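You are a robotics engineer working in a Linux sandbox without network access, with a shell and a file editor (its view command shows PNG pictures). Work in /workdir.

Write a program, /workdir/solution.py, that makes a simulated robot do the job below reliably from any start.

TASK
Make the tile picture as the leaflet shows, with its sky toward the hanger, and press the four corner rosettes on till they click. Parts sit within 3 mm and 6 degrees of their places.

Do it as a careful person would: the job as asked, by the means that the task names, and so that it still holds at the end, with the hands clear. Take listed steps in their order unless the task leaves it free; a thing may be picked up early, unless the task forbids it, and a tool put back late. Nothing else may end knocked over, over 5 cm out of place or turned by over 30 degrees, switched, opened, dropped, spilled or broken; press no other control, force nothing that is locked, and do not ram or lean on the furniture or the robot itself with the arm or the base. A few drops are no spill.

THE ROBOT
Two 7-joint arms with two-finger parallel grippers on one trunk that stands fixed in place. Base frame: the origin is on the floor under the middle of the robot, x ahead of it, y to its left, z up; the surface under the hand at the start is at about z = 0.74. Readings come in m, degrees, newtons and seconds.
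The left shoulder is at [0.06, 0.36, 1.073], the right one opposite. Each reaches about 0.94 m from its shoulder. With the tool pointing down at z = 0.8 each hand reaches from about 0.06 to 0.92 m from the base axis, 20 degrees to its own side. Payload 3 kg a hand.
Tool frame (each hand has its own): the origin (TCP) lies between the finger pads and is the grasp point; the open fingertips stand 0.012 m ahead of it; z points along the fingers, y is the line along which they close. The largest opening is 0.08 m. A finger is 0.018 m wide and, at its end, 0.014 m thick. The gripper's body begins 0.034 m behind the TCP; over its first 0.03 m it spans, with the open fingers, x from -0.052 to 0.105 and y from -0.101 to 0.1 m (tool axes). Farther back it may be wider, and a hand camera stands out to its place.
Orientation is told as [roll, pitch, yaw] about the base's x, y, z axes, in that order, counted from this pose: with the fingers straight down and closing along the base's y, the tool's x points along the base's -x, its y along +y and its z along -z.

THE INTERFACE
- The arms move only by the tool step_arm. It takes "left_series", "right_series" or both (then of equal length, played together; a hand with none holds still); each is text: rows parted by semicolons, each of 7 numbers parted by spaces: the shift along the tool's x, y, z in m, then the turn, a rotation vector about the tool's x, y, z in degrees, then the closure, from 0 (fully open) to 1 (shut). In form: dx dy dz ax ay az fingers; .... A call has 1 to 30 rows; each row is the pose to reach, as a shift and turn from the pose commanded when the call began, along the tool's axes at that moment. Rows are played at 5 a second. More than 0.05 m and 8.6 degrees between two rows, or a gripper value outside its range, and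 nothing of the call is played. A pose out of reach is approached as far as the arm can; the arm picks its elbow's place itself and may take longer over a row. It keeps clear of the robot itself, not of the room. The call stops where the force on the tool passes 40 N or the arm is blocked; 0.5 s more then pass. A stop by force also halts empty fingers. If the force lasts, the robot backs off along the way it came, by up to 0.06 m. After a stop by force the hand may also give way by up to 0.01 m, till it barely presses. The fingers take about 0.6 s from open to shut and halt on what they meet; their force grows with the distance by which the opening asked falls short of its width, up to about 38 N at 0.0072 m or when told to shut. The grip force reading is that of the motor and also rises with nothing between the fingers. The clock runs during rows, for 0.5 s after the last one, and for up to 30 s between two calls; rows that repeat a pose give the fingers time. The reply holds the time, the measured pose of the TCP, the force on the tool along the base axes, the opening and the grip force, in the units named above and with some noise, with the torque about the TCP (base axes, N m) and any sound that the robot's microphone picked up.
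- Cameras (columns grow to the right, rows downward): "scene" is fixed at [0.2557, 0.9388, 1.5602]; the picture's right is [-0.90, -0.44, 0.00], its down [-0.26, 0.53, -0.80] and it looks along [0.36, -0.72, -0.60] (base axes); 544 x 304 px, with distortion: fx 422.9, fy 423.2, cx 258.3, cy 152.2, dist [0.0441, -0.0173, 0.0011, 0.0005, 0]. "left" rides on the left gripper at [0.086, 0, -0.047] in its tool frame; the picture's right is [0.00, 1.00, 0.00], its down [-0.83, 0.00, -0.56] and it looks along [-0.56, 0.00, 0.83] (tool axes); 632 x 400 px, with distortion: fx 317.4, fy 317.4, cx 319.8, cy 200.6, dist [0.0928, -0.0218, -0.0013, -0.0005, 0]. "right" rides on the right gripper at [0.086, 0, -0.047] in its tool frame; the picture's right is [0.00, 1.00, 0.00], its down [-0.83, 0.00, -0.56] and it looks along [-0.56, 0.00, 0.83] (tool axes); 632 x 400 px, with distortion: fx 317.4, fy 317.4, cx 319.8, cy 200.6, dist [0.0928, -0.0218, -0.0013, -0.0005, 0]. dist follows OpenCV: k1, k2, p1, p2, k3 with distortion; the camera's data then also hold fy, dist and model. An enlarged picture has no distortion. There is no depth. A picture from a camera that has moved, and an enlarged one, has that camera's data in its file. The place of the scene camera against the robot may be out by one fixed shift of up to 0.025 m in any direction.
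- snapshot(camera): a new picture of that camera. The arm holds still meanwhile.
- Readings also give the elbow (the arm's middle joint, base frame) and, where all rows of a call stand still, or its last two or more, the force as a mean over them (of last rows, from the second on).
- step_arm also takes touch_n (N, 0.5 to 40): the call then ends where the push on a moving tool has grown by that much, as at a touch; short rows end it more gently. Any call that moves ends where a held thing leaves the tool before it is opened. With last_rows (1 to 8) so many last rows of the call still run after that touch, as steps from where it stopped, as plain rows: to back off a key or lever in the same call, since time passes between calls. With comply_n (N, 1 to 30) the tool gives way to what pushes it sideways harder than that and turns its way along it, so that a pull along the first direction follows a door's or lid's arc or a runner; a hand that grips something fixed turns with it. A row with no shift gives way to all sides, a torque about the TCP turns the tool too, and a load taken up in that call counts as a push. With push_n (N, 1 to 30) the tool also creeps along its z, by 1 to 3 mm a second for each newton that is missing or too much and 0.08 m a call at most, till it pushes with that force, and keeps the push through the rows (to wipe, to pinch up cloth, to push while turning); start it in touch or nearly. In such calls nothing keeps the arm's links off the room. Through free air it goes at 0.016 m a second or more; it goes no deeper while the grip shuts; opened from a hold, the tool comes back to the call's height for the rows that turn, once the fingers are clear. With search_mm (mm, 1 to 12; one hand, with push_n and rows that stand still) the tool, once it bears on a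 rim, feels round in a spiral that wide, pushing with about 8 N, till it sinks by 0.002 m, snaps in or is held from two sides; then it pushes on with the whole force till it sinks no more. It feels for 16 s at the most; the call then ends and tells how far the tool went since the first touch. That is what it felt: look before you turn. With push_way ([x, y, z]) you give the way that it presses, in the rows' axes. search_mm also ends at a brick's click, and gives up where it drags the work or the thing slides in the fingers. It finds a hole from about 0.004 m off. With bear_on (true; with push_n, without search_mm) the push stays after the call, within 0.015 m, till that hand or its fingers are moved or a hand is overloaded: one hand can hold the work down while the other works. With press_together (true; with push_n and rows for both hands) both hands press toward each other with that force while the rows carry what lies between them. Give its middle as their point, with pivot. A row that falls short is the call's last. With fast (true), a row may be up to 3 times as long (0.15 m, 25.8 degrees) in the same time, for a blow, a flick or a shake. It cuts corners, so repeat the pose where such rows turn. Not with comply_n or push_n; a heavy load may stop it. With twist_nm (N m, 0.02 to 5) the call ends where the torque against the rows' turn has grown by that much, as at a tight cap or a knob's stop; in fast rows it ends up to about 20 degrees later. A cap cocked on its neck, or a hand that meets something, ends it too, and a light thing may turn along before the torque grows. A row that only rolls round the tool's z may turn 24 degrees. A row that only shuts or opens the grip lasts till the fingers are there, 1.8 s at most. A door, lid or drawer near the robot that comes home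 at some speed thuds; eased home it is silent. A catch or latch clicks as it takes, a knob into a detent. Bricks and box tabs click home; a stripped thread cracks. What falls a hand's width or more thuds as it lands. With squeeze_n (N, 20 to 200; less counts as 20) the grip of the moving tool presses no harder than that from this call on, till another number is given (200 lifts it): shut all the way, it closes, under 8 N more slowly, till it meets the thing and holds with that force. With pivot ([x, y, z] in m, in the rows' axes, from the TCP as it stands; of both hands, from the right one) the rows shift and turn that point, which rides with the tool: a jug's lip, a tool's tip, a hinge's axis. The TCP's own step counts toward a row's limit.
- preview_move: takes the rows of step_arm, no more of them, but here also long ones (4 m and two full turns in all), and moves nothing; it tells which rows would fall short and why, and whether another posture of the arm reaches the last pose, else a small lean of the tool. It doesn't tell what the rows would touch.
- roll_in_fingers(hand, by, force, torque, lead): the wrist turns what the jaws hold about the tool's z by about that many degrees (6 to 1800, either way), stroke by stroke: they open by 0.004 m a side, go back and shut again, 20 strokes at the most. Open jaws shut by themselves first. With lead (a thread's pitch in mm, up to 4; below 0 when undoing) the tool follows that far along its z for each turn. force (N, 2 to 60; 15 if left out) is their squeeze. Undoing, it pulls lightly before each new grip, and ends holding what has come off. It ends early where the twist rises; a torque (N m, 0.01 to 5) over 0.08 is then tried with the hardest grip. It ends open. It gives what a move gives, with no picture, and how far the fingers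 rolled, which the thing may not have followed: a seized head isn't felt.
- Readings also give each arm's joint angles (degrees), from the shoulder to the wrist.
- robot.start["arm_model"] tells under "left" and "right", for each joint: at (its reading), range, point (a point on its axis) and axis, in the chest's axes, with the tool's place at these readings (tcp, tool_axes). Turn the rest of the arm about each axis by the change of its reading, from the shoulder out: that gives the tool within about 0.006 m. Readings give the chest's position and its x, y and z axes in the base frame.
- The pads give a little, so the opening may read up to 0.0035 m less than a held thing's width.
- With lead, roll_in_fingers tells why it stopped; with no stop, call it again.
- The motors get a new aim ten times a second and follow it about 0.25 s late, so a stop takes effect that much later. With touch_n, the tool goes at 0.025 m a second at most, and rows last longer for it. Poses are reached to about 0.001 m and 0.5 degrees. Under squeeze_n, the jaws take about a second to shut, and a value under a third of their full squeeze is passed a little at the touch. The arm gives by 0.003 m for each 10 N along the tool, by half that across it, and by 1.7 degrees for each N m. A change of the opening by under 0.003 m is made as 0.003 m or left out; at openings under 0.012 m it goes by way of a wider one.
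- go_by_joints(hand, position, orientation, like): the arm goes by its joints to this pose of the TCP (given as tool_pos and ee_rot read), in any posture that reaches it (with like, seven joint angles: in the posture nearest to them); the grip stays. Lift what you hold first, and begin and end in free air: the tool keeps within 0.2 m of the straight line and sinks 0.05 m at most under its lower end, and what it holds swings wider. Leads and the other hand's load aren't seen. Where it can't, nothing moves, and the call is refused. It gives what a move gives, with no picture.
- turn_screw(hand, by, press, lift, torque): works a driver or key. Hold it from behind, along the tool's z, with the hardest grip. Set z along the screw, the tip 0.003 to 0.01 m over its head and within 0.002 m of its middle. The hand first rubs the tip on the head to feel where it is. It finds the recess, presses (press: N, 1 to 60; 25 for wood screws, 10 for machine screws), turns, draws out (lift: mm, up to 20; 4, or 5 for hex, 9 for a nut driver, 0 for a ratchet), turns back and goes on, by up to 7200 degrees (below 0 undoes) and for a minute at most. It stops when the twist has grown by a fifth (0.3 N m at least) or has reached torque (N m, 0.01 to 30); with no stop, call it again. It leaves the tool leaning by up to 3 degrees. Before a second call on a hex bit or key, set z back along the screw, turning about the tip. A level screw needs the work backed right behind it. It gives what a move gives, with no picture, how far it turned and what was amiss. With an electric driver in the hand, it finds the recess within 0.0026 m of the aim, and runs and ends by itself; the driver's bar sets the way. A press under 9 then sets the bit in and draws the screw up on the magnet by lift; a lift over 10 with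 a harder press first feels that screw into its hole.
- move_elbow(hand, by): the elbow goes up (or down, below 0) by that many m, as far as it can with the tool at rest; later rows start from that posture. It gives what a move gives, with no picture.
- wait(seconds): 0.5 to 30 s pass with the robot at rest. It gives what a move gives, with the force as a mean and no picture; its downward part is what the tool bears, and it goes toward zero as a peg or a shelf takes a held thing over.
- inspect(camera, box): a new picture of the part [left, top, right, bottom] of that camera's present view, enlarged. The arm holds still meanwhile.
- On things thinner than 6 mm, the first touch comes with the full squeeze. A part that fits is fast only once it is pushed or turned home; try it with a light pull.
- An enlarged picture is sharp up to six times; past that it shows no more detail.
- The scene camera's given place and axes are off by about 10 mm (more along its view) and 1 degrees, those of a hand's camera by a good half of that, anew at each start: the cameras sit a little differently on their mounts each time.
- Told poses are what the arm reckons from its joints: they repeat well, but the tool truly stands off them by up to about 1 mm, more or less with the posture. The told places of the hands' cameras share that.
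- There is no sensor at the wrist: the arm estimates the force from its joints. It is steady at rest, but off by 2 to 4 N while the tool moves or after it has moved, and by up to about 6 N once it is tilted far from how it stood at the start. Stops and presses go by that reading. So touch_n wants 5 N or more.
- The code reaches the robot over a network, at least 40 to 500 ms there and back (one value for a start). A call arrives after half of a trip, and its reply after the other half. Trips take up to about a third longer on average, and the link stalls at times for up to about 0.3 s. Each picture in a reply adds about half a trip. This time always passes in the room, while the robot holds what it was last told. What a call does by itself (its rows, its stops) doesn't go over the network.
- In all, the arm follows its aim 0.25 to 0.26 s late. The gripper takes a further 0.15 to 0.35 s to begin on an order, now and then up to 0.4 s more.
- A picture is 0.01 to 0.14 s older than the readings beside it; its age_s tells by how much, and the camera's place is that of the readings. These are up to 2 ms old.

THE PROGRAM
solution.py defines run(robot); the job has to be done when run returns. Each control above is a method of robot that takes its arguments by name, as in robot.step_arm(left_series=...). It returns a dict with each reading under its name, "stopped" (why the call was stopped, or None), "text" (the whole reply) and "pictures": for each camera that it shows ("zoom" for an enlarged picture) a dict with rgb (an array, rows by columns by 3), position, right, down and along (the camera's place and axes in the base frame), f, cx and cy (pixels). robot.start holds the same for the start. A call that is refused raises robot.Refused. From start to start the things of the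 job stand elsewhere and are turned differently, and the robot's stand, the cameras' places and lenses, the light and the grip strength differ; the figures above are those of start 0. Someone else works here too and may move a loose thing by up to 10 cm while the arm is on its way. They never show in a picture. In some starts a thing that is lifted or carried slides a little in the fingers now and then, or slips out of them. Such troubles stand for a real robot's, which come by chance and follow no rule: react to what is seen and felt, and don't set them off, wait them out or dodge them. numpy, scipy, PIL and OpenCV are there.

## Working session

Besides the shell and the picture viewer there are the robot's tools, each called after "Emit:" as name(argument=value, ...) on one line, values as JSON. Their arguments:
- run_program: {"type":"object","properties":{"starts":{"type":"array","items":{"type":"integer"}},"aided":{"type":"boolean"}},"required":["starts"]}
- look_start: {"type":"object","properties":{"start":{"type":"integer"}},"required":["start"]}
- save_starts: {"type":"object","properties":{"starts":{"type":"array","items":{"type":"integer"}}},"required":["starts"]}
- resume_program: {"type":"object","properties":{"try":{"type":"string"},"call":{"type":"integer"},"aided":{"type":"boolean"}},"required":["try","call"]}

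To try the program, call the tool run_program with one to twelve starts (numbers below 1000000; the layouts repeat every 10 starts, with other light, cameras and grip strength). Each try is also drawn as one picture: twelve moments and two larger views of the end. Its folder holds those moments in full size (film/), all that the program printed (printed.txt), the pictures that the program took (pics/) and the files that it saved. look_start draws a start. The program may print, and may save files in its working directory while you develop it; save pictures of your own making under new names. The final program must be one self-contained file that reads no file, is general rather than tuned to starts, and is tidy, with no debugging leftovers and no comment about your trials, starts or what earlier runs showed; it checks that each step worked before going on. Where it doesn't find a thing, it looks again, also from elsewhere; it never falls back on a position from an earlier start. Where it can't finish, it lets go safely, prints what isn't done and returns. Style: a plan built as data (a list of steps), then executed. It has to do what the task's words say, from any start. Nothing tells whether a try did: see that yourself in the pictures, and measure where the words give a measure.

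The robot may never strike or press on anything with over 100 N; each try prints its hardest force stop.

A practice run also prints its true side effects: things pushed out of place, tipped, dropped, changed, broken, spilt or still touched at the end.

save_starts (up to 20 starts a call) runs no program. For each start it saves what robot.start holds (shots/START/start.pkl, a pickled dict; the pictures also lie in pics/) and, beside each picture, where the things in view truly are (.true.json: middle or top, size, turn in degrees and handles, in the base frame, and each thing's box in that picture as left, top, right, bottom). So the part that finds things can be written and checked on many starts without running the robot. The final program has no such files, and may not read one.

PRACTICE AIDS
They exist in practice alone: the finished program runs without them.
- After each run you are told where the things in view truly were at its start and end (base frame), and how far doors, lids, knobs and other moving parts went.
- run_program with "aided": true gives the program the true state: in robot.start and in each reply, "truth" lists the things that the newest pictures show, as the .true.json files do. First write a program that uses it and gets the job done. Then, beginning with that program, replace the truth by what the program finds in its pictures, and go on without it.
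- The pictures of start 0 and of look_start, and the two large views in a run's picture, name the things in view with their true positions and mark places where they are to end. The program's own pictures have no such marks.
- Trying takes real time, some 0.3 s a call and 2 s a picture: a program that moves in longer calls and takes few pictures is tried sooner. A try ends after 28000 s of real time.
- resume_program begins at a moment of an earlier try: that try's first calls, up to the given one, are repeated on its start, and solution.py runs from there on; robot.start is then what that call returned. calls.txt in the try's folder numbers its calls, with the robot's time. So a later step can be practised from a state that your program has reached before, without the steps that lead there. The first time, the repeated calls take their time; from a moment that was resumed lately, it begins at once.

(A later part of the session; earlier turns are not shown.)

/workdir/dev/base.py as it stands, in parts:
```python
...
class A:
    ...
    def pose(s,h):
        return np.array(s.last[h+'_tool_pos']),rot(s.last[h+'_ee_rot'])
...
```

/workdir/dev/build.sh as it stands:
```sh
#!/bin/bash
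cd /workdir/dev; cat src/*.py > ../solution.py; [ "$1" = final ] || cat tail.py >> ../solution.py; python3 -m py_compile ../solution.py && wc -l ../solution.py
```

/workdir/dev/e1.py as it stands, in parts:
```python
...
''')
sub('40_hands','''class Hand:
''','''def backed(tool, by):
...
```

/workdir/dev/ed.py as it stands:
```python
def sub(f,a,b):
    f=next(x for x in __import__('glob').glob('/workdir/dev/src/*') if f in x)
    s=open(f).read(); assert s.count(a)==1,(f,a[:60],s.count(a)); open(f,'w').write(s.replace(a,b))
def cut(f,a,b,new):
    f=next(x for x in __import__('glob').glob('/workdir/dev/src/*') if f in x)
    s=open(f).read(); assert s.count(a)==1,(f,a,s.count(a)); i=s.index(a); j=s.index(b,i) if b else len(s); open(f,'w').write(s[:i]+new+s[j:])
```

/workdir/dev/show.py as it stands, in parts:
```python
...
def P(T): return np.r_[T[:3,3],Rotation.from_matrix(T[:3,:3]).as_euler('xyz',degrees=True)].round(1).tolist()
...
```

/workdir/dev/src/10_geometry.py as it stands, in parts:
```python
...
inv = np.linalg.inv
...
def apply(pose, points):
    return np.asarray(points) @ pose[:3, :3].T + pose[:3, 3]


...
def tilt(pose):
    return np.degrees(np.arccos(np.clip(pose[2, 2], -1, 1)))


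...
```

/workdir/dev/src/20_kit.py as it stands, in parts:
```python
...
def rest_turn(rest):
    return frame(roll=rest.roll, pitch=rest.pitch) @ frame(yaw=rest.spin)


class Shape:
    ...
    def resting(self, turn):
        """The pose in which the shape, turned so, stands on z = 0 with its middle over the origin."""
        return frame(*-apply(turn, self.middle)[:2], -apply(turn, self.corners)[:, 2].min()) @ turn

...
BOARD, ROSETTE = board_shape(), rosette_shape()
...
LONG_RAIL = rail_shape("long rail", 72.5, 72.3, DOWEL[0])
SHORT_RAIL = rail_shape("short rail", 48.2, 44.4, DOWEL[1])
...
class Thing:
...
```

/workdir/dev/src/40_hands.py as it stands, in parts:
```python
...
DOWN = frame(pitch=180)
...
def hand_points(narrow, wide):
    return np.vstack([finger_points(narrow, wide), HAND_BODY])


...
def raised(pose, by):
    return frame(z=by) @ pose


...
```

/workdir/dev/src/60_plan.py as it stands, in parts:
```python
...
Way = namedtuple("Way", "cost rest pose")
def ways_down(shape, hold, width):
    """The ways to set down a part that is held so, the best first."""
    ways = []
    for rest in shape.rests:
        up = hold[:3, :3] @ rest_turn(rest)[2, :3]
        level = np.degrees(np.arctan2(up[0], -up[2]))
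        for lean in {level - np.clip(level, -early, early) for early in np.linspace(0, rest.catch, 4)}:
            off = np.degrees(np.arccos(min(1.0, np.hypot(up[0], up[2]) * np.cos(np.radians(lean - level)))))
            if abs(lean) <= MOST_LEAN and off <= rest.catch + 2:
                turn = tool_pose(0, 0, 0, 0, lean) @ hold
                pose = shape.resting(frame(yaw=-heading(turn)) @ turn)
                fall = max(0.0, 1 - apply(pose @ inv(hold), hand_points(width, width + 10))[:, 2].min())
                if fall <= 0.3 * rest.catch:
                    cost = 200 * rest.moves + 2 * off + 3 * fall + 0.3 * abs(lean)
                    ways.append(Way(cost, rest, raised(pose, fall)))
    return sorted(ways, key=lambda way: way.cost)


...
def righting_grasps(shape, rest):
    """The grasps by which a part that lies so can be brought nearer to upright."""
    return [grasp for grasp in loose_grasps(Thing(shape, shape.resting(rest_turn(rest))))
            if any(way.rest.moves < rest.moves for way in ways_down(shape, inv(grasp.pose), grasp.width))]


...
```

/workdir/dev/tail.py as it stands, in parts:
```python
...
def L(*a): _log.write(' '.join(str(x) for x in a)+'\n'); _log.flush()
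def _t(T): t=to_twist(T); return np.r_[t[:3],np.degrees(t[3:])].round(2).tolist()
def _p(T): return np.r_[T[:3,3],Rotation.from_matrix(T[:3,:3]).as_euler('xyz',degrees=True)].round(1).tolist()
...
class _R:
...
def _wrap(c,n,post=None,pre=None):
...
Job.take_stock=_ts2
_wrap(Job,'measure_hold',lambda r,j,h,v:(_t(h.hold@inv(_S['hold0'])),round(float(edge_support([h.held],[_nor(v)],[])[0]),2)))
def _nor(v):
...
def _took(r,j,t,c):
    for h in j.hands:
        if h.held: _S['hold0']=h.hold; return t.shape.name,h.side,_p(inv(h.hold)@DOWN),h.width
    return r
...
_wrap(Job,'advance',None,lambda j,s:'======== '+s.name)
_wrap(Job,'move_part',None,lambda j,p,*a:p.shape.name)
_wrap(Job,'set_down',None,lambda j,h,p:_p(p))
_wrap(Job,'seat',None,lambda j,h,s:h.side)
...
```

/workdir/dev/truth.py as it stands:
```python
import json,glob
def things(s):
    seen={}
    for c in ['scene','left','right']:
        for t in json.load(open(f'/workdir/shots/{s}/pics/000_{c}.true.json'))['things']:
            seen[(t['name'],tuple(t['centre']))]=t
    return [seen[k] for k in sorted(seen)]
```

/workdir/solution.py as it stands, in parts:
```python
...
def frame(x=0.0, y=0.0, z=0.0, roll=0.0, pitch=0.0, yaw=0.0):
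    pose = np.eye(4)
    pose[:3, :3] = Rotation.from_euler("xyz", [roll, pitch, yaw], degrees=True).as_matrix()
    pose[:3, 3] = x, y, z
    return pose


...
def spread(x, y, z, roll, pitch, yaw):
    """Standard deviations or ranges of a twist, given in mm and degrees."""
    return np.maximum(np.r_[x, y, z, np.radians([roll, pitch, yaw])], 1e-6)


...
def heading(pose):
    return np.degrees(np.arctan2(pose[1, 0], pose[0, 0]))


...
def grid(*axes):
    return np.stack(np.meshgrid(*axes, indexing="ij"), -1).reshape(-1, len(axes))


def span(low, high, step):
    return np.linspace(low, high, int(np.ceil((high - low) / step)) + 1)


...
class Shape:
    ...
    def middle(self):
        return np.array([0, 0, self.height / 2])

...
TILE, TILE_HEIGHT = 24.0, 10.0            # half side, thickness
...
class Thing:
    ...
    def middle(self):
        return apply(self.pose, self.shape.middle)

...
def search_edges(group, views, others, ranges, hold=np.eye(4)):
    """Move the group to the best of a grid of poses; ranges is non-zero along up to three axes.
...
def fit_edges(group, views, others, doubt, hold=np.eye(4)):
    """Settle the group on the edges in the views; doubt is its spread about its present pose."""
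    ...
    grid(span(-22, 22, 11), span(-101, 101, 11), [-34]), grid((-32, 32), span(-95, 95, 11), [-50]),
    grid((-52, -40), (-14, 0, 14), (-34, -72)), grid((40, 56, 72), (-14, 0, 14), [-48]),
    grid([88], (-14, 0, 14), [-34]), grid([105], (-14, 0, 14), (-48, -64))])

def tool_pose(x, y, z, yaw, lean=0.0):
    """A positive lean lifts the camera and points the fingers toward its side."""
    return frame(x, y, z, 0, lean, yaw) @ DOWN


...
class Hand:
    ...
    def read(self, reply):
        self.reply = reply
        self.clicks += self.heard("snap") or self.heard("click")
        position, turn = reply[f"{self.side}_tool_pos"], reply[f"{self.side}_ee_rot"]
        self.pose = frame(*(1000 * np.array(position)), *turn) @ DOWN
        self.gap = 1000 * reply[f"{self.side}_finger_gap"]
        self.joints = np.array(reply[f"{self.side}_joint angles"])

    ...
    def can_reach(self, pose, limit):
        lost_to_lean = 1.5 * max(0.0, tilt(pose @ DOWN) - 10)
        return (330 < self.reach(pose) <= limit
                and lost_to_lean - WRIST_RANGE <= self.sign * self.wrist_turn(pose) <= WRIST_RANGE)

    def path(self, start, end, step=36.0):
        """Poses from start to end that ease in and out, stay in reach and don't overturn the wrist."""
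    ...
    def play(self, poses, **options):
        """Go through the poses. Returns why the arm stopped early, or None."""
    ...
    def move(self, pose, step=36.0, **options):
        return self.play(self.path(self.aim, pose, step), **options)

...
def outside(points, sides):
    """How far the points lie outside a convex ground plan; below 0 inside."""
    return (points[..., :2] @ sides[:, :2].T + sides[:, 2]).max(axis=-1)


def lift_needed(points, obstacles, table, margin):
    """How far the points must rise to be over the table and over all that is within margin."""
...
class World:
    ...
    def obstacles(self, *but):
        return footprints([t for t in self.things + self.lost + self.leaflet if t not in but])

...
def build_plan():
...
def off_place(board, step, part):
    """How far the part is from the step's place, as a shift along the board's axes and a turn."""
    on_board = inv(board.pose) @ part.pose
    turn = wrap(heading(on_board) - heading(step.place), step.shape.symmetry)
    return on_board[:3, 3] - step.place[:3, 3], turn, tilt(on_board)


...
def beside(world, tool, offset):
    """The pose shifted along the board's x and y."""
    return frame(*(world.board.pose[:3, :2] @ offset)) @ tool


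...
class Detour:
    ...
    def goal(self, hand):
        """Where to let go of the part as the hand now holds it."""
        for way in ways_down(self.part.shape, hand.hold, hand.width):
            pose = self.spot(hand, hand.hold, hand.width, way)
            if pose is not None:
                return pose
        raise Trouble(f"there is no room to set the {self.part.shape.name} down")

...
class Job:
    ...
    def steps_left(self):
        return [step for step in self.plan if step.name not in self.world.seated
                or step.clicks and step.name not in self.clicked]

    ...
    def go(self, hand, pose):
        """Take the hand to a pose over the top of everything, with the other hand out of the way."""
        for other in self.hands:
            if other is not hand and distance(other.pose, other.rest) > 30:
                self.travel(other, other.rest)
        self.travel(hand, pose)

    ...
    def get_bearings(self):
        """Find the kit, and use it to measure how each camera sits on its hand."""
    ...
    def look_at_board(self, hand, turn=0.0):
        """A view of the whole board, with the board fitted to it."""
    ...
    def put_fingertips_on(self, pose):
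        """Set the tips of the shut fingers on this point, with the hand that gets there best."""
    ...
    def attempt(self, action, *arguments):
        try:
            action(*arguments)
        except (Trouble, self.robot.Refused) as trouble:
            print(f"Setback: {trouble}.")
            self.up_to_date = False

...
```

```bash
cd /workdir/dev; cat > e2.py <<'EOF'
from ed import *
sub('60_plan','''    """The ways to set down a part that is held so, the best first."""''','''    """The ways to set down a part that is held so, as near to upright as can be; the best first."""''')
sub('60_plan','''                    cost = 200 * rest.moves + 2 * off + 3 * fall + 0.3 * abs(lean)
                    ways.append(Way(cost, rest, raised(pose, fall)))
    return sorted(ways, key=lambda way: way.cost)
''','''                    ways.append(Way(2 * off + 3 * fall + 0.3 * abs(lean), rest, raised(pose, fall)))
    fewest = min((way.rest.moves for way in ways), default=0)
    return sorted((way for way in ways if way.rest.moves == fewest), key=lambda way: way.cost)
''')
EOF
python3 e2.py; cat lib.py; python3 - <<'EOF'
import pickle
s=pickle.load(open('/workdir/shots/0/start.pkl','rb')); print(s.keys()); print(s['text'][:300])
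EOF
cat > t_ways.py <<'EOF'
from mock import *
for sh in (SHORT_RAIL,LONG_RAIL,ROSETTE):
    for rest in sh.rests:
        if rest.moves and rest.spin<90:
            t0=time.time(); G=righting_grasps(sh,rest); part=Thing(sh,sh.resting(rest_turn(rest)))
            ok=[g for g in G if apply(part.pose@g.pose,hand_points(g.width+2,g.width+18))[:,2].min()>1]
            ok.sort(key=lambda g:g.cost+ways_down(sh,inv(g.pose),g.width)[0].cost)
            print(sh.name,rest,len(G),len(ok),'%.1fs'%(time.time()-t0))
            for g in ok[:3]:
                w=ways_down(sh,inv(g.pose),g.width)[0]
                print('    pick',P(part.pose@g.pose@DOWN),'w',g.width,'-> release',P(w.pose@g.pose@DOWN),'tilt %.0f'%tilt(w.pose),'moves',w.rest.moves,'cost %.0f+%.0f'%(g.cost,w.cost))
EOF
export OMP_NUM_THREADS=1 OPENBLAS_NUM_THREADS=1; python3 t_ways.py
```

```text
import glob,sys,os
_src=''.join(open(f).read() for f in sorted(glob.glob('/workdir/dev/'+os.environ.get('SRC','src')+'/*.py')))
open('/workdir/dev/_all.py','w').write(_src)
sys.path.insert(0,'/workdir/dev')
from _all import *
import json,pickle,time
def loadpic(path):
    path=path.replace('.png','')
    p=json.load(open(path+'.json')); p['rgb']=cv2.imread(path+'.png')[...,::-1].copy(); return p
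def draw(view,things,others=(),scale=2):
    im=cv2.resize(view.rgb[...,::-1],None,fx=scale,fy=scale,interpolation=cv2.INTER_CUBIC)
    for t in things:
        e=t.shape.edges_from(apply(inv(t.pose),view.pose[:3,3])); P=apply(t.pose,e[:,:3])
        P=P[view.visible(P,t,list(things)+list(others))]
        for u in view.project(P): cv2.circle(im,tuple(int(a) for a in ((u+.5)*scale-.5)*8),6,(255,0,255),-1,cv2.LINE_AA,3)
    return im
SH={'backing board':BOARD,'corner rosette':ROSETTE,'long frame rail':LONG_RAIL,'short frame rail':SHORT_RAIL,**{n+' tile':s for n,s in TILES.items()}}
def true_thing(t):
    s=SH[t['name']]; p=frame(t['centre'][0]*1000,t['centre'][1]*1000,t['foot_top_z'][0]*1000,yaw=t['yaw'])
    if s is BOARD: p=p@frame(y=-11.2)
    if s in (LONG_RAIL,SHORT_RAIL): p=p@frame(y=1.5)
    return Thing(s,p)
dict_keys(['stopped', 'text', 't', 'left_tool_pos', 'left_ee_rot', 'left_wrist_force', 'left_wrist_torque', 'left_finger_gap', 'left_grasp_force', 'left_joint angles', 'left_elbow', 'right_tool_pos', 'right_ee_rot', 'right_wrist_force', 'right_wrist_torque', 'right_finger_gap', 'right_grasp_force', 'right_joint angles', 'right_elbow', 'chest position', 'chest axes', 'pictures', 'arm_model'])
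t: 0.0
left_tool_pos: [0.5684, 0.194, 1.0592]
left_ee_rot: [0.0, -0.1, 0.0]
left_wrist_force: [0.0, 0.0, 0.0]
left_wrist_torque: [0.0, 0.0, 0.0]
left_finger_gap: 0.08
left_grasp_force: 0.1
left_joint angles: [13.2, -1.5, 4.8, 122.2, 0.1, 59.3, 18.0]
left_elbow: [0.1299, 0.3361, 1.3909]
right_tool_po
short rail Rest(roll=0, pitch=90, spin=0, moves=1, catch=0) 82 82 0.6s
    pick [8.1, -1.5, 53.4, 0.0, -42.0, -180.0] w 23.1 -> release [-5.2, -1.6, 17.2, 0.0, 48.0, -180.0] tilt 0 moves 0 cost 25+14
    pick [8.4, -1.5, 53.1, 0.0, -45.0, -180.0] w 23.1 -> release [-4.9, -1.6, 17.4, 0.0, 45.0, -180.0] tilt 0 moves 0 cost 27+13
    pick [8.7, -1.5, 52.9, 0.0, -48.0, -180.0] w 23.1 -> release [-4.7, -1.6, 17.7, 0.0, 42.0, -180.0] tilt 0 moves 0 cost 29+13
short rail Rest(roll=0, pitch=-90, spin=0, moves=1, catch=0) 82 82 0.7s
    pick [-8.1, -1.6, 53.4, 0.0, -42.0, 0.0] w 23.1 -> release [5.2, -1.6, 17.2, 0.0, 48.0, 0.0] tilt 0 moves 0 cost 25+14
    pick [-8.4, -1.6, 53.1, 0.0, -45.0, 0.0] w 23.1 -> release [4.9, -1.6, 17.4, 0.0, 45.0, 0.0] tilt 0 moves 0 cost 27+13
    pick [-8.7, -1.6, 52.9, 0.0, -48.0, 0.0] w 23.1 -> release [4.7, -1.6, 17.7, 0.0, 42.0, 0.0] tilt 0 moves 0 cost 29+13
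short rail Rest(roll=-90, pitch=0, spin=0, moves=2, catch=8) 86 34 0.5s
    pick [-16.7, -0.0, 15.2, -0.0, 42.0, 180.0] w 18.1 -> release [-4.6, 2.5, 64.9, -0.0, -48.0, -28.6] tilt 90 moves 1 cost 30+14
    pick [16.7, -0.0, 15.2, 0.0, 42.0, 0.0] w 18.1 -> release [5.2, 0.0, 64.9, 0.0, -48.0, -180.0] tilt 90 moves 1 cost 30+14
    pick [-16.9, -0.0, 14.9, -0.0, 45.0, 180.0] w 18.1 -> release [-4.1, 2.8, 65.1, 0.0, -45.0, -34.3] tilt 90 moves 1 cost 32+14
short rail Rest(roll=90, pitch=0, spin=0, moves=2, catch=8) 108 46 0.4s
    pick [4.7, 0.0, 18.3, -0.0, 42.0, -0.0] w 18.1 -> release [5.2, 0.0, 52.9, 0.0, -48.0, -180.0] tilt 90 moves 1 cost 25+14
    pick [-4.7, 0.0, 18.3, 0.0, 42.0, -180.0] w 18.1 -> release [-4.6, 2.5, 52.9, -0.0, -48.0, -28.6] tilt 90 moves 1 cost 25+14
    pick [4.9, 0.0, 18.0, -0.0, 45.0, -0.0] w 18.1 -> release [4.9, 0.0, 53.1, 0.0, -45.0, -180.0] tilt 90 moves 1 cost 27+14
short rail Rest(roll=180, pitch=0, spin=0, moves=2, catch=8) 150 32 0.6s
    pick [4.7, 1.6, 14.8, -0.0, 42.0, -0.0] w 23.1 -> release [5.8, -1.5, 52.9, 0.0, -48.0, -180.0] tilt 90 moves 1 cost 33+14
    pick [-4.7, 1.6, 14.8, 0.0, 42.0, 180.0] w 23.1 -> release [-5.9, 0.7, 52.9, -0.0, -48.0, -22.3] tilt 90 moves 1 cost 33+14
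    pick [4.9, 1.6, 14.5, -0.0, 45.0, -0.0] w 23.1 -> release [5.5, -1.6, 53.1, 0.0, -45.0, 180.0] tilt 90 moves 1 cost 35+14
long rail Rest(roll=0, pitch=90, spin=0, moves=1, catch=0) 58 58 0.4s
    pick [8.1, -1.5, 102.7, 0.0, -42.0, -180.0] w 23.1 -> release [-30.2, -1.6, 17.2, 0.0, 48.0, -180.0] tilt 0 moves 0 cost 35+14
    pick [8.4, -1.5, 102.4, 0.0, -45.0, -180.0] w 23.1 -> release [-29.9, -1.6, 17.4, 0.0, 45.0, -180.0] tilt 0 moves 0 cost 37+13
    pick [8.7, -1.5, 102.2, 0.0, -48.0, -180.0] w 23.1 -> release [-29.7, -1.6, 17.7, 0.0, 42.0, -180.0] tilt 0 moves 0 cost 39+13
long rail Rest(roll=0, pitch=-90, spin=0, moves=1, catch=0) 58 58 0.4s
    pick [-8.1, -1.6, 102.7, 0.0, -42.0, 0.0] w 23.1 -> release [30.2, -1.6, 17.2, 0.0, 48.0, 0.0] tilt 0 moves 0 cost 35+14
    pick [-8.4, -1.6, 102.4, 0.0, -45.0, 0.0] w 23.1 -> release [29.9, -1.6, 17.4, 0.0, 45.0, 0.0] tilt 0 moves 0 cost 37+13
    pick [-8.7, -1.6, 102.2, 0.0, -48.0, 0.0] w 23.1 -> release [29.7, -1.6, 17.7, 0.0, 42.0, 0.0] tilt 0 moves 0 cost 39+13
long rail Rest(roll=-90, pitch=0, spin=0, moves=2, catch=8) 38 14 0.4s
    pick [-29.7, -0.0, 19.2, -0.0, 42.0, 180.0] w 18.1 -> release [-8.1, 4.4, 102.2, -0.0, -48.0, -28.6] tilt 90 moves 1 cost 43+14
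    pick [29.7, -0.0, 19.2, 0.0, 42.0, 0.0] w 18.1 -> release [9.2, 0.0, 102.2, 0.0, -48.0, -180.0] tilt 90 moves 1 cost 43+14
    pick [-29.9, -0.0, 18.9, -0.0, 45.0, 180.0] w 18.1 -> release [-7.4, 5.0, 102.4, 0.0, -45.0, -34.3] tilt 90 moves 1 cost 45+14
long rail Rest(roll=90, pitch=0, spin=0, moves=2, catch=8) 60 22 0.4s
    pick [-29.7, 0.0, 18.3, 0.0, 42.0, -180.0] w 18.1 -> release [-4.6, 2.5, 102.2, -0.0, -48.0, -28.6] tilt 90 moves 1 cost 35+14
    pick [29.7, 0.0, 18.3, -0.0, 42.0, -0.0] w 18.1 -> release [5.2, 0.0, 102.2, 0.0, -48.0, -180.0] tilt 90 moves 1 cost 35+14
    pick [-29.9, 0.0, 18.0, 0.0, 45.0, -180.0] w 18.1 -> release [-4.1, 2.8, 102.4, 0.0, -45.0, -34.3] tilt 90 moves 1 cost 37+14
long rail Rest(roll=180, pitch=0, spin=0, moves=2, catch=8) 78 16 0.6s
    pick [-29.7, 1.6, 14.8, 0.0, 42.0, 180.0] w 23.1 -> release [-5.9, 0.7, 102.2, -0.0, -48.0, -22.3] tilt 90 moves 1 cost 43+14
    pick [29.7, 1.6, 14.8, -0.0, 42.0, -0.0] w 23.1 -> release [5.8, -1.5, 102.2, 0.0, -48.0, -180.0] tilt 90 moves 1 cost 43+14
    pick [-29.9, 1.6, 14.5, 0.0, 45.0, 180.0] w 23.1 -> release [-5.6, 1.0, 102.4, -0.0, -45.0, -25.4] tilt 90 moves 1 cost 45+14
rosette Rest(roll=75, pitch=0, spin=0, moves=1, catch=34) 52 36 0.5s
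    pick [-0.0, -12.5, 21.2, 0.0, -30.0, 90.0] w 28.0 -> release [0.0, 4.9, 27.9, 0.0, 45.0, 90.0] tilt 0 moves 0 cost 18+14
    pick [-0.0, -12.5, 21.2, 0.0, -30.0, 90.0] w 28.0 -> release [0.0, 4.9, 27.9, 0.0, 45.0, 90.0] tilt 0 moves 0 cost 18+14
    pick [0.0, -13.7, 20.4, 0.0, 42.0, -90.0] w 28.0 -> release [-0.0, 3.8, 28.8, 0.0, -33.0, -90.0] tilt 0 moves 0 cost 25+10
rosette Rest(roll=161, pitch=0, spin=0, moves=2, catch=8) 162 40 1.3s
    pick [-0.0, -6.5, 17.6, 0.0, -30.0, 90.0] w 28.0 -> release [0.0, -2.0, 20.4, 0.0, 44.7, 90.0] tilt 86 moves 1 cost 23+36
    pick [0.0, -6.5, 17.6, 0.0, -30.0, 90.0] w 28.0 -> release [-0.0, -2.0, 20.4, 0.0, 44.7, 90.0] tilt 86 moves 1 cost 23+36
    pick [0.0, -7.7, 16.8, -0.0, 42.0, -90.0] w 28.0 -> release [0.0, -3.1, 21.3, 0.0, -32.7, -90.0] tilt 86 moves 1 cost 30+32
rosette Rest(roll=161, pitch=0, spin=45, moves=2, catch=8) 116 0 1.2s
rosette Rest(roll=180, pitch=0, spin=0, moves=2, catch=0) 136 36 1.3s
    pick [-0.0, 2.8, 14.9, -0.0, -24.0, -90.0] w 28.0 -> release [-0.0, 3.7, 19.9, -0.0, 47.0, -90.0] tilt 109 moves 1 cost 14+82
    pick [-2.8, -0.0, 14.9, -0.0, -24.0, 0.0] w 28.0 -> release [-3.7, -0.0, 19.9, -0.0, 47.0, 0.0] tilt 109 moves 1 cost 14+82
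    pick [2.8, -0.0, 14.9, 0.0, -24.0, 180.0] w 28.0 -> release [3.7, 0.0, 19.9, 0.0, 47.0, -180.0] tilt 109 moves 1 cost 14+82
```

```bash
cd /workdir/dev; cat > e3.py <<'EOF'
from ed import *
sub('40_hands','''    grid((-52, -40), (-14, 0, 14), (-34, -72)), grid((40, 56, 72), (-14, 0, 14), [-48]),
''','''    grid((-52, -41, -31), (-14, 0, 14), (-34, -72)), grid((40, 56, 72), (-14, 0, 14), [-48]),
''')
s=open('tail.py').read()
s=s.replace("lambda r,j,h,v:(_t(h.hold@inv(_S['hold0'])),","lambda r,j,h,v:(bool(r),_t(h.hold@inv(_S['hold0'])),")
s=s.replace("_wrap(Job,'move_part',None,lambda j,p,*a:p.shape.name)","_wrap(Job,'move_part',None,lambda j,p,*a,**k:(p.shape.name,_p(p.pose)))")
s=s.replace("_wrap(Job,'set_down',None,lambda j,h,p:_p(p))","""_wrap(Job,'set_down',None,lambda j,h,*a:h.side)
_wrap(Detour,'goal',lambda r,d,h:(_p(r),'tilt %.0f'%tilt(r),'tool',_p(r@inv(h.hold)@DOWN)))
_wrap(Job,'search',lambda r,j,s,*a:[(_p(t.pose),'tilt %.0f'%tilt(t.pose)) for t in j.world.loose[-1:] if t.shape is s],lambda j,s,v,h=None:(s.name,h and _p(h.pose)))
_wrap(World,'fit_fallen',lambda r,*a:[(round(float(m),2),t.middle.round().tolist(),round(float(tilt(t.pose)))) for m,t in r[:4]])
_wrap(Job,'look_round',None,lambda j,p:p.round().tolist())
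_wrap(Job,'press_again',None,lambda j,s:s.name)
import os as _os
_START=int(_os.getcwd().split('start')[-1]) if 'start' in _os.getcwd() else -1""")
s=s.replace("if h.held: _S['hold0']=h.hold; return t.shape.name,h.side,_p(inv(h.hold)@DOWN),h.width","if h.held: _S['hold0']=h.hold; _S['fresh']=1; return t.shape.name,h.side,_p(inv(h.hold)@DOWN),h.width,'tool',_p(h.pose@DOWN)")
open('tail.py','w').write(s)
EOF
python3 e3.py; ./build.sh; cat >> ../solution.py <<'EOF'

def _rep(j,h,note):
    v=j.look_at_board(h)
    for s in j.plan:
        if s.name in j.world.seated:
            p=j.world.seated[s.name]; search_edges([p],[v],j.world.things,spread(8,8,0,0,0,8)); sup=fit_edges([p],[v],j.world.things,spread(4,4,1,3,3,6))[0]
            a,b,c=off_place(j.world.board,s,p); L('REP',note,s.name,round(sup,2),a.round(1).tolist(),round(b,1),round(c,1))
def _drag(j,name,move,force):
    w=j.world; t=w.seated[name]; h=j.put_fingertips_on(t.pose@frame(z=TILE_HEIGHT))
    flat=frame(*t.pose[:3,3],yaw=heading(t.pose)); goal=move(flat); goal[2,3]=flat[2,3]; ch=goal@inv(flat)
    h.play([h.aim]*2+h.path(h.aim,ch@h.aim,2),push_n=force); h.move(raised(h.aim,30)); t.pose=goal; _rep(j,h,f'drag {force}')
def _test(robot):
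    j=Job(robot,build_plan()); j.get_bearings(); w=j.world; L('START',_START,_os.getcwd())
    if _START%2==0:
        h=j.hands[0]; best=None
        ob=w.obstacles()
        for x,y,yaw in grid(span(520,720,20),span(-520,0,20),range(-180,180,30)):
            ps=[tool_pose(x,y,w.table-15,yaw,l) for l in(-48,-30,48)]
            if all(h.can_reach(raised(p,40),700) and outside(apply(p,hand_points(0,0)),w.table_sides).max()<-10 and lift_needed(apply(p,hand_points(0,0)),ob,-1e9,15)<-1e5 for p in ps): best=x,y,yaw; break
        L('spot',best,w.table); h.closure=1.0
        for l in (0,-20,-30,-48,36,48):
            p=tool_pose(*best[:2],0,best[2],l); z=w.table-apply(p,hand_points(0,0))[:,2].min(); j.go(h,raised(p,z+30))
            h.move(raised(p,z-12),1,touch_n=6); L('TOUCH lean',l,'model',round(z-w.table,1),'got',round(h.pose[2,3]-w.table,1),h.reply['right_wrist_force'],h.reply['right_wrist_torque'])
            if l in(-48,48): robot.r.inspect(camera='scene',box=[100,50,500,274])
            h.move(raised(h.aim,40))
        return
    while len(w.seated)<4:
        if not j.up_to_date: j.attempt(j.survey)
        else: j.attempt(j.advance,j.steps_left[0])
    s=j.plan[3]; home=lambda f:beside(w,w.board.pose@s.place,(-1,1))
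    _drag(j,s.name,lambda f:f@frame(x=20),5)
    _drag(j,s.name,home,5)
    _drag(j,s.name,lambda f:f@frame(x=20),8)
    _drag(j,s.name,home,3)
def run(robot):
    try: _test(_R(robot))
    except Exception: L(_tb.format_exc()); print(_tb.format_exc()[-600:])
EOF
```

```text
2172 ../solution.py
```

Emit:
run_program(starts=[0,3])

```text
start 0: the program ran to its end; ended at 96 s after 29 calls; force stops 0; side effects: none; picture: runs/018_start0/film.png
truly, at the start (base frame, m): backing board middle [0.718, -0.069, 0.751], turned 85.0 degrees; sun tile middle [0.865, 0.121, 0.745], turned -25.0 degrees; palm tile middle [0.702, 0.337, 0.745], turned -150.0 degrees; cloud tile middle [0.848, 0.269, 0.745], turned 88.0 degrees; boat tile middle [0.76, 0.082, 0.745], turned 179.0 degrees; trunk tile middle [0.799, 0.398, 0.745], turned 105.0 degrees; hut tile middle [0.699, 0.196, 0.745], turned -26.0 degrees; long frame rail middle [0.695, -0.288, 0.749], turned 93.0 degrees; long frame rail middle [0.602, -0.39, 0.749], turned -47.0 degrees; short frame rail middle [0.762, -0.315, 0.749], turned 81.0 degrees; short frame rail middle [0.846, -0.319, 0.749], turned -49.0 degrees; corner rosette middle [0.766, 0.249, 0.756], turned -117.0 degrees; corner rosette middle [0.582, -0.012, 0.756], turned -156.0 degrees; corner rosette middle [0.599, 0.275, 0.756], turned 87.0 degrees; corner rosette middle [0.857, -0.106, 0.756], turned -123.0 degrees
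truly, at the end (base frame, m): backing board middle [0.718, -0.069, 0.751], turned 85.0 degrees; sun tile middle [0.865, 0.121, 0.745], turned -25.0 degrees; palm tile middle [0.702, 0.337, 0.745], turned -150.0 degrees; cloud tile middle [0.848, 0.269, 0.745], turned 88.0 degrees; boat tile middle [0.76, 0.082, 0.745], turned 179.0 degrees; trunk tile middle [0.799, 0.398, 0.745], turned 105.0 degrees; hut tile middle [0.699, 0.196, 0.745], turned -26.0 degrees; long frame rail middle [0.695, -0.288, 0.749], turned 93.0 degrees; long frame rail middle [0.602, -0.39, 0.749], turned -47.0 degrees; short frame rail middle [0.762, -0.315, 0.749], turned 81.0 degrees; short frame rail middle [0.846, -0.319, 0.749], turned -49.0 degrees; corner rosette middle [0.766, 0.249, 0.756], turned -117.0 degrees; corner rosette middle [0.582, -0.012, 0.756], turned -156.0 degrees; corner rosette middle [0.599, 0.275, 0.756], turned 87.0 degrees; corner rosette middle [0.857, -0.106, 0.756], turned -123.0 degrees; leaflet middle [1.06, -0.111, 0.873], turned -99.0 degrees
Traceback (most recent call last):
  File "solution.py", line 2208, in run
    try: _test(_R(robot))
         ~~~~~^^^^^^^^^^^
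  File "solution.py", line 2194, in _test
    p=tool_pose(*best[:2],0,best[2],l); z=w.table-apply(p,hand_points(0,0))[:,2].min(); j.go(h,raised(p,z+30))
                 ~~~~^^^^
TypeError: 'NoneType' object is not subscriptable

start 3: the program ran to its end; ended at 498 s after 195 calls; force stops 0; side effects: none; picture: runs/018_start3/film.png
truly, at the start (base frame, m): backing board middle [0.776, -0.19, 0.751], turned -91.0 degrees; sun tile middle [0.824, 0.134, 0.745], turned 117.0 degrees; palm tile middle [0.872, 0.238, 0.745], turned -126.0 degrees; cloud tile middle [0.671, 0.332, 0.745], turned -158.0 degrees; boat tile middle [0.657, 0.073, 0.745], turned -163.0 degrees; trunk tile middle [0.753, 0.232, 0.745], turned 165.0 degrees; hut tile middle [0.677, -0.022, 0.745], turned -71.0 degrees; long frame rail middle [0.618, -0.469, 0.749], turned -60.0 degrees; long frame rail middle [0.598, -0.179, 0.749], turned -71.0 degrees; short frame rail middle [0.624, -0.297, 0.749], turned 23.0 degrees; short frame rail middle [0.799, -0.411, 0.749], turned -138.0 degrees; corner rosette middle [0.738, 0.099, 0.756], turned 175.0 degrees; corner rosette middle [0.67, 0.195, 0.756], turned -59.0 degrees; corner rosette middle [0.653, 0.255, 0.756], turned -67.0 degrees; corner rosette middle [0.589, -0.053, 0.756], turned 9.0 degrees
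truly, at the end (base frame, m): backing board middle [0.757, -0.199, 0.751], turned -77.0 degrees; sun tile middle [0.759, -0.149, 0.756], turned -77.0 degrees; palm tile middle [0.77, -0.196, 0.756], turned -77.0 degrees; cloud tile middle [0.779, -0.243, 0.756], turned -77.0 degrees; boat tile middle [0.714, -0.168, 0.756], turned -78.0 degrees; trunk tile middle [0.753, 0.232, 0.745], turned 165.0 degrees; hut tile middle [0.677, -0.022, 0.745], turned -71.0 degrees; long frame rail middle [0.618, -0.469, 0.749], turned -60.0 degrees; long frame rail middle [0.598, -0.179, 0.749], turned -71.0 degrees; short frame rail middle [0.624, -0.297, 0.749], turned 23.0 degrees; corner rosette middle [0.738, 0.099, 0.756], turned 175.0 degrees; corner rosette middle [0.67, 0.195, 0.756], turned -59.0 degrees; corner rosette middle [0.653, 0.255, 0.756], turned -67.0 degrees; corner rosette middle [0.589, -0.053, 0.756], turned 9.0 degrees; leaflet middle [1.037, -0.146, 0.873], turned -89.0 degrees
Setback: the cloud tile is not where it was.
```

```bash
cd /workdir/runs/018_start3; grep -n -A9 "TROUBLE" log.txt | cut -c1-260 | head -12; grep -n "search\|fit_fallen\|look_round\|START" log.txt | cut -c1-240; tail -52 log.txt | cut -c1-170 | grep -v "sun\|palm\|cloud"
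```

```text
166:!! TROUBLE take the cloud tile is not where it was
167-   #116 306.4 r 20  [665.6, -67.1, 992.9] [-0.1, 13.4, 44.8] F [-1.4, 1.4, -1.8] gap 80.0 J [10, 36, 22, 78, -16, 81, -9] 
168-   #117 308.8 r 8  [695.6, -150.4, 1053.5] [-0.1, 18.1, 0.0] F [-1.3, 1.9, 0.2] gap 80.0 J [6, 37, 15, 66, -3, 94, 20] 
169-   #118 snapshot {'camera': 'right'}
170-   #119 312.3 r 11  [674.8, -421.0, 1053.7] [-0.1, 18.1, 0.0] F [-0.7, 3.0, -0.8] gap 80.0 J [-13, 25, 10, 84, -5, 89, -2] 
171-   #120 snapshot {'camera': 'right'}
172-   #121 314.8 r 7  [620.1, -530.4, 1030.0] [-0.1, -0.1, 0.0] F [-0.6, 2.4, 0.7] gap 80.0 J [-22, 8, 6, 113, -1, 57, -16] 
173-   #122 318.4 l 14  [694.6, 149.0, 1053.0] [0.3, 17.9, 0.1] F [0.0, 0.9, -0.1] gap 80.0 J [28, 37, -17, 66, 14, 95, 11] 
174-   #123 snapshot {'camera': 'left'}
175-   #124 321.8 l 11  [674.3, 420.0, 1053.3] [0.1, 18.0, 0.0] F [1.7, -0.8, 0.5] gap 80.0 J [15, 26, -25, 84, 8, 89, -11] 
32:START 3 /workdir/runs/018_start3
178:> search ('cloud tile', [590.2, 186.5, 739.5, 0.0, 0.0, 180.0])
179:> look_round [636.0, 139.0, 746.0]
188:< fit_fallen [(1.85, [636.0, 140.0, 745.0], 0)] 1.9s
189:< search [([635.5, 140.2, 739.7, -0.0, 0.0, 179.7], 'tilt 0')] 12.8s
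   #169 438.6 r 6  [732.9, -204.9, 895.7] [-0.1, 11.8, -166.2] F [0.3, 2.5, -1.3] gap 53.1 J [-27, 43, 46, 101, -44, 41, -154] 
   #170 snapshot {'camera': 'right'}
< confirm board True [0.78, 0.67] [746.7, -201.3, 739.3, 0.0, 0.2, -77.0]
< sits ('boat tile', True, 0.94, [1.38, -0.34, 0.0], 0.4, 0.0) 0.1s
   #171 445.2 r 20  [714.0, -161.4, 788.5] [0.0, 0.2, 61.4] F [-2.2, 1.1, 0.7] gap 0.0 J [-1, 48, 21, 93, -23, 43, -30] 
   #172 447.0 r 5  [713.3, -160.4, 786.5] [-0.3, -0.2, 58.4] F [-1.2, 1.8, 0.1] gap 0.0 J [-1, 48, 20, 93, -23, 42, -27] 
   #173 449.7 r 10 {'touch_n': 8} [713.3, -160.1, 773.1] [0.1, -0.1, 58.4] F [-3.9, 0.7, 2.5] gap 0.0 J [0, 50, 20, 92, -23, 41, -28] 
   #174 453.5 r 15 {'push_n': 5} [717.4, -178.4, 773.4] [0.1, -0.2, 58.5] F [-1.8, 4.8, 3.0] gap 0.0 J [-2, 49, 20, 92, -23, 41, -29] 
   #175 454.8 r 3  [717.5, -179.4, 801.2] [0.2, -0.1, 58.4] F [-0.5, 2.7, -0.6] gap 0.0 J [-3, 46, 21, 94, -22, 43, -30] 
   #176 456.9 r 6  [753.2, -191.2, 894.5] [0.1, 11.9, 58.4] F [-0.6, 0.9, -0.4] gap 0.0 J [3, 47, 18, 73, -22, 71, -32] 
   #177 snapshot {'camera': 'right'}
< confirm board True [0.86, 0.72] [746.7, -201.0, 739.3, 0.1, 0.0, -77.0]
REP drag 5 boat tile 0.95 [15.1, -0.5, 0.3] 0.6 1.4
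   #178 460.6 r 7  [715.9, -172.4, 786.0] [-0.8, 1.1, 58.7] F [-0.9, 1.8, 0.1] gap 0.0 J [0, 48, 19, 93, -23, 42, -28] 
   #179 463.2 r 9 {'touch_n': 8} [716.3, -172.8, 773.6] [-0.8, 1.0, 58.8] F [-1.3, -0.1, 1.9] gap 0.0 J [0, 49, 18, 92, -23, 42, -28] 
   #180 466.6 r 13 {'push_n': 5} [714.6, -157.9, 773.8] [-0.8, 1.0, 58.2] F [-0.8, -2.7, 7.7] gap 0.0 J [1, 50, 18, 91, -23, 42, -27] 
   #181 468.0 r 3  [713.9, -156.6, 801.1] [-0.8, 1.1, 58.2] F [-3.3, 1.4, -1.7] gap 0.0 J [0, 46, 19, 92, -22, 44, -27] 
   #182 470.0 r 6  [753.4, -190.9, 894.9] [0.1, 11.9, 57.9] F [0.0, 2.5, -1.8] gap 0.0 J [3, 47, 17, 73, -21, 71, -32] 
   #183 snapshot {'camera': 'right'}
< confirm board True [0.83, 0.72] [746.7, -200.9, 739.3, 0.2, -0.0, -77.0]
REP drag 5 boat tile 0.94 [6.5, -0.3, 0.6] -0.1 1.0
   #184 473.8 r 7  [714.2, -164.2, 786.1] [0.5, 0.5, 57.9] F [-1.5, 2.7, -0.3] gap 0.0 J [0, 48, 19, 92, -20, 43, -29] 
   #185 476.5 r 9 {'touch_n': 8} [714.9, -164.7, 773.4] [0.5, 0.5, 57.8] F [-1.5, 1.6, 0.9] gap 0.0 J [0, 49, 18, 91, -21, 42, -29] ["stopped in row 9 (right hand): the f
   #186 480.0 r 14 {'push_n': 8} [719.2, -180.7, 773.0] [0.4, 0.2, 58.1] F [-6.3, 8.2, 8.2] gap 0.0 J [-1, 49, 18, 92, -21, 41, -30] 
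   #187 481.4 r 3  [718.9, -183.9, 798.5] [0.5, 0.5, 57.9] F [0.5, 2.9, 0.0] gap 0.0 J [-1, 46, 19, 93, -20, 44, -31] 
   #188 483.4 r 6  [753.6, -189.8, 896.2] [-0.2, 12.3, 57.7] F [-0.8, 2.5, -3.3] gap 0.0 J [4, 47, 16, 73, -21, 71, -32] 
   #189 snapshot {'camera': 'right'}
< confirm board True [0.86, 0.74] [746.7, -201.0, 739.4, 0.1, 0.0, -77.0]
REP drag 8 boat tile 0.93 [22.2, -0.1, 0.9] 0.0 1.8
   #190 486.9 r 7  [718.0, -179.0, 787.0] [-1.3, 1.7, 58.0] F [-1.0, 2.1, 0.4] gap 0.0 J [0, 47, 17, 93, -21, 42, -29] 
   #191 489.7 r 10 {'touch_n': 8} [718.1, -179.7, 773.7] [-1.3, 1.7, 58.0] F [0.5, 1.3, 1.4] gap 0.0 J [1, 49, 16, 92, -22, 42, -29] 
   #192 493.7 r 16 {'push_n': 3} [714.2, -157.4, 773.6] [-1.4, 1.7, 57.9] F [-3.1, -2.1, 5.0] gap 0.0 J [3, 49, 16, 91, -22, 42, -27] 
   #193 495.0 r 3  [713.9, -156.4, 801.7] [-1.0, 1.3, 58.1] F [-1.3, 2.1, -1.6] gap 0.0 J [2, 46, 17, 93, -20, 44, -28] 
   #194 497.1 r 6  [753.7, -191.1, 894.8] [0.1, 11.9, 58.2] F [-0.6, 1.4, -0.4] gap 0.0 J [4, 47, 15, 73, -20, 70, -33] 
   #195 snapshot {'camera': 'right'}
< confirm board True [0.82, 0.7] [746.7, -200.6, 739.4, 0.2, -0.0, -77.0]
REP drag 3 boat tile 0.61 [4.5, -0.5, 0.6] -0.8 3.2
```

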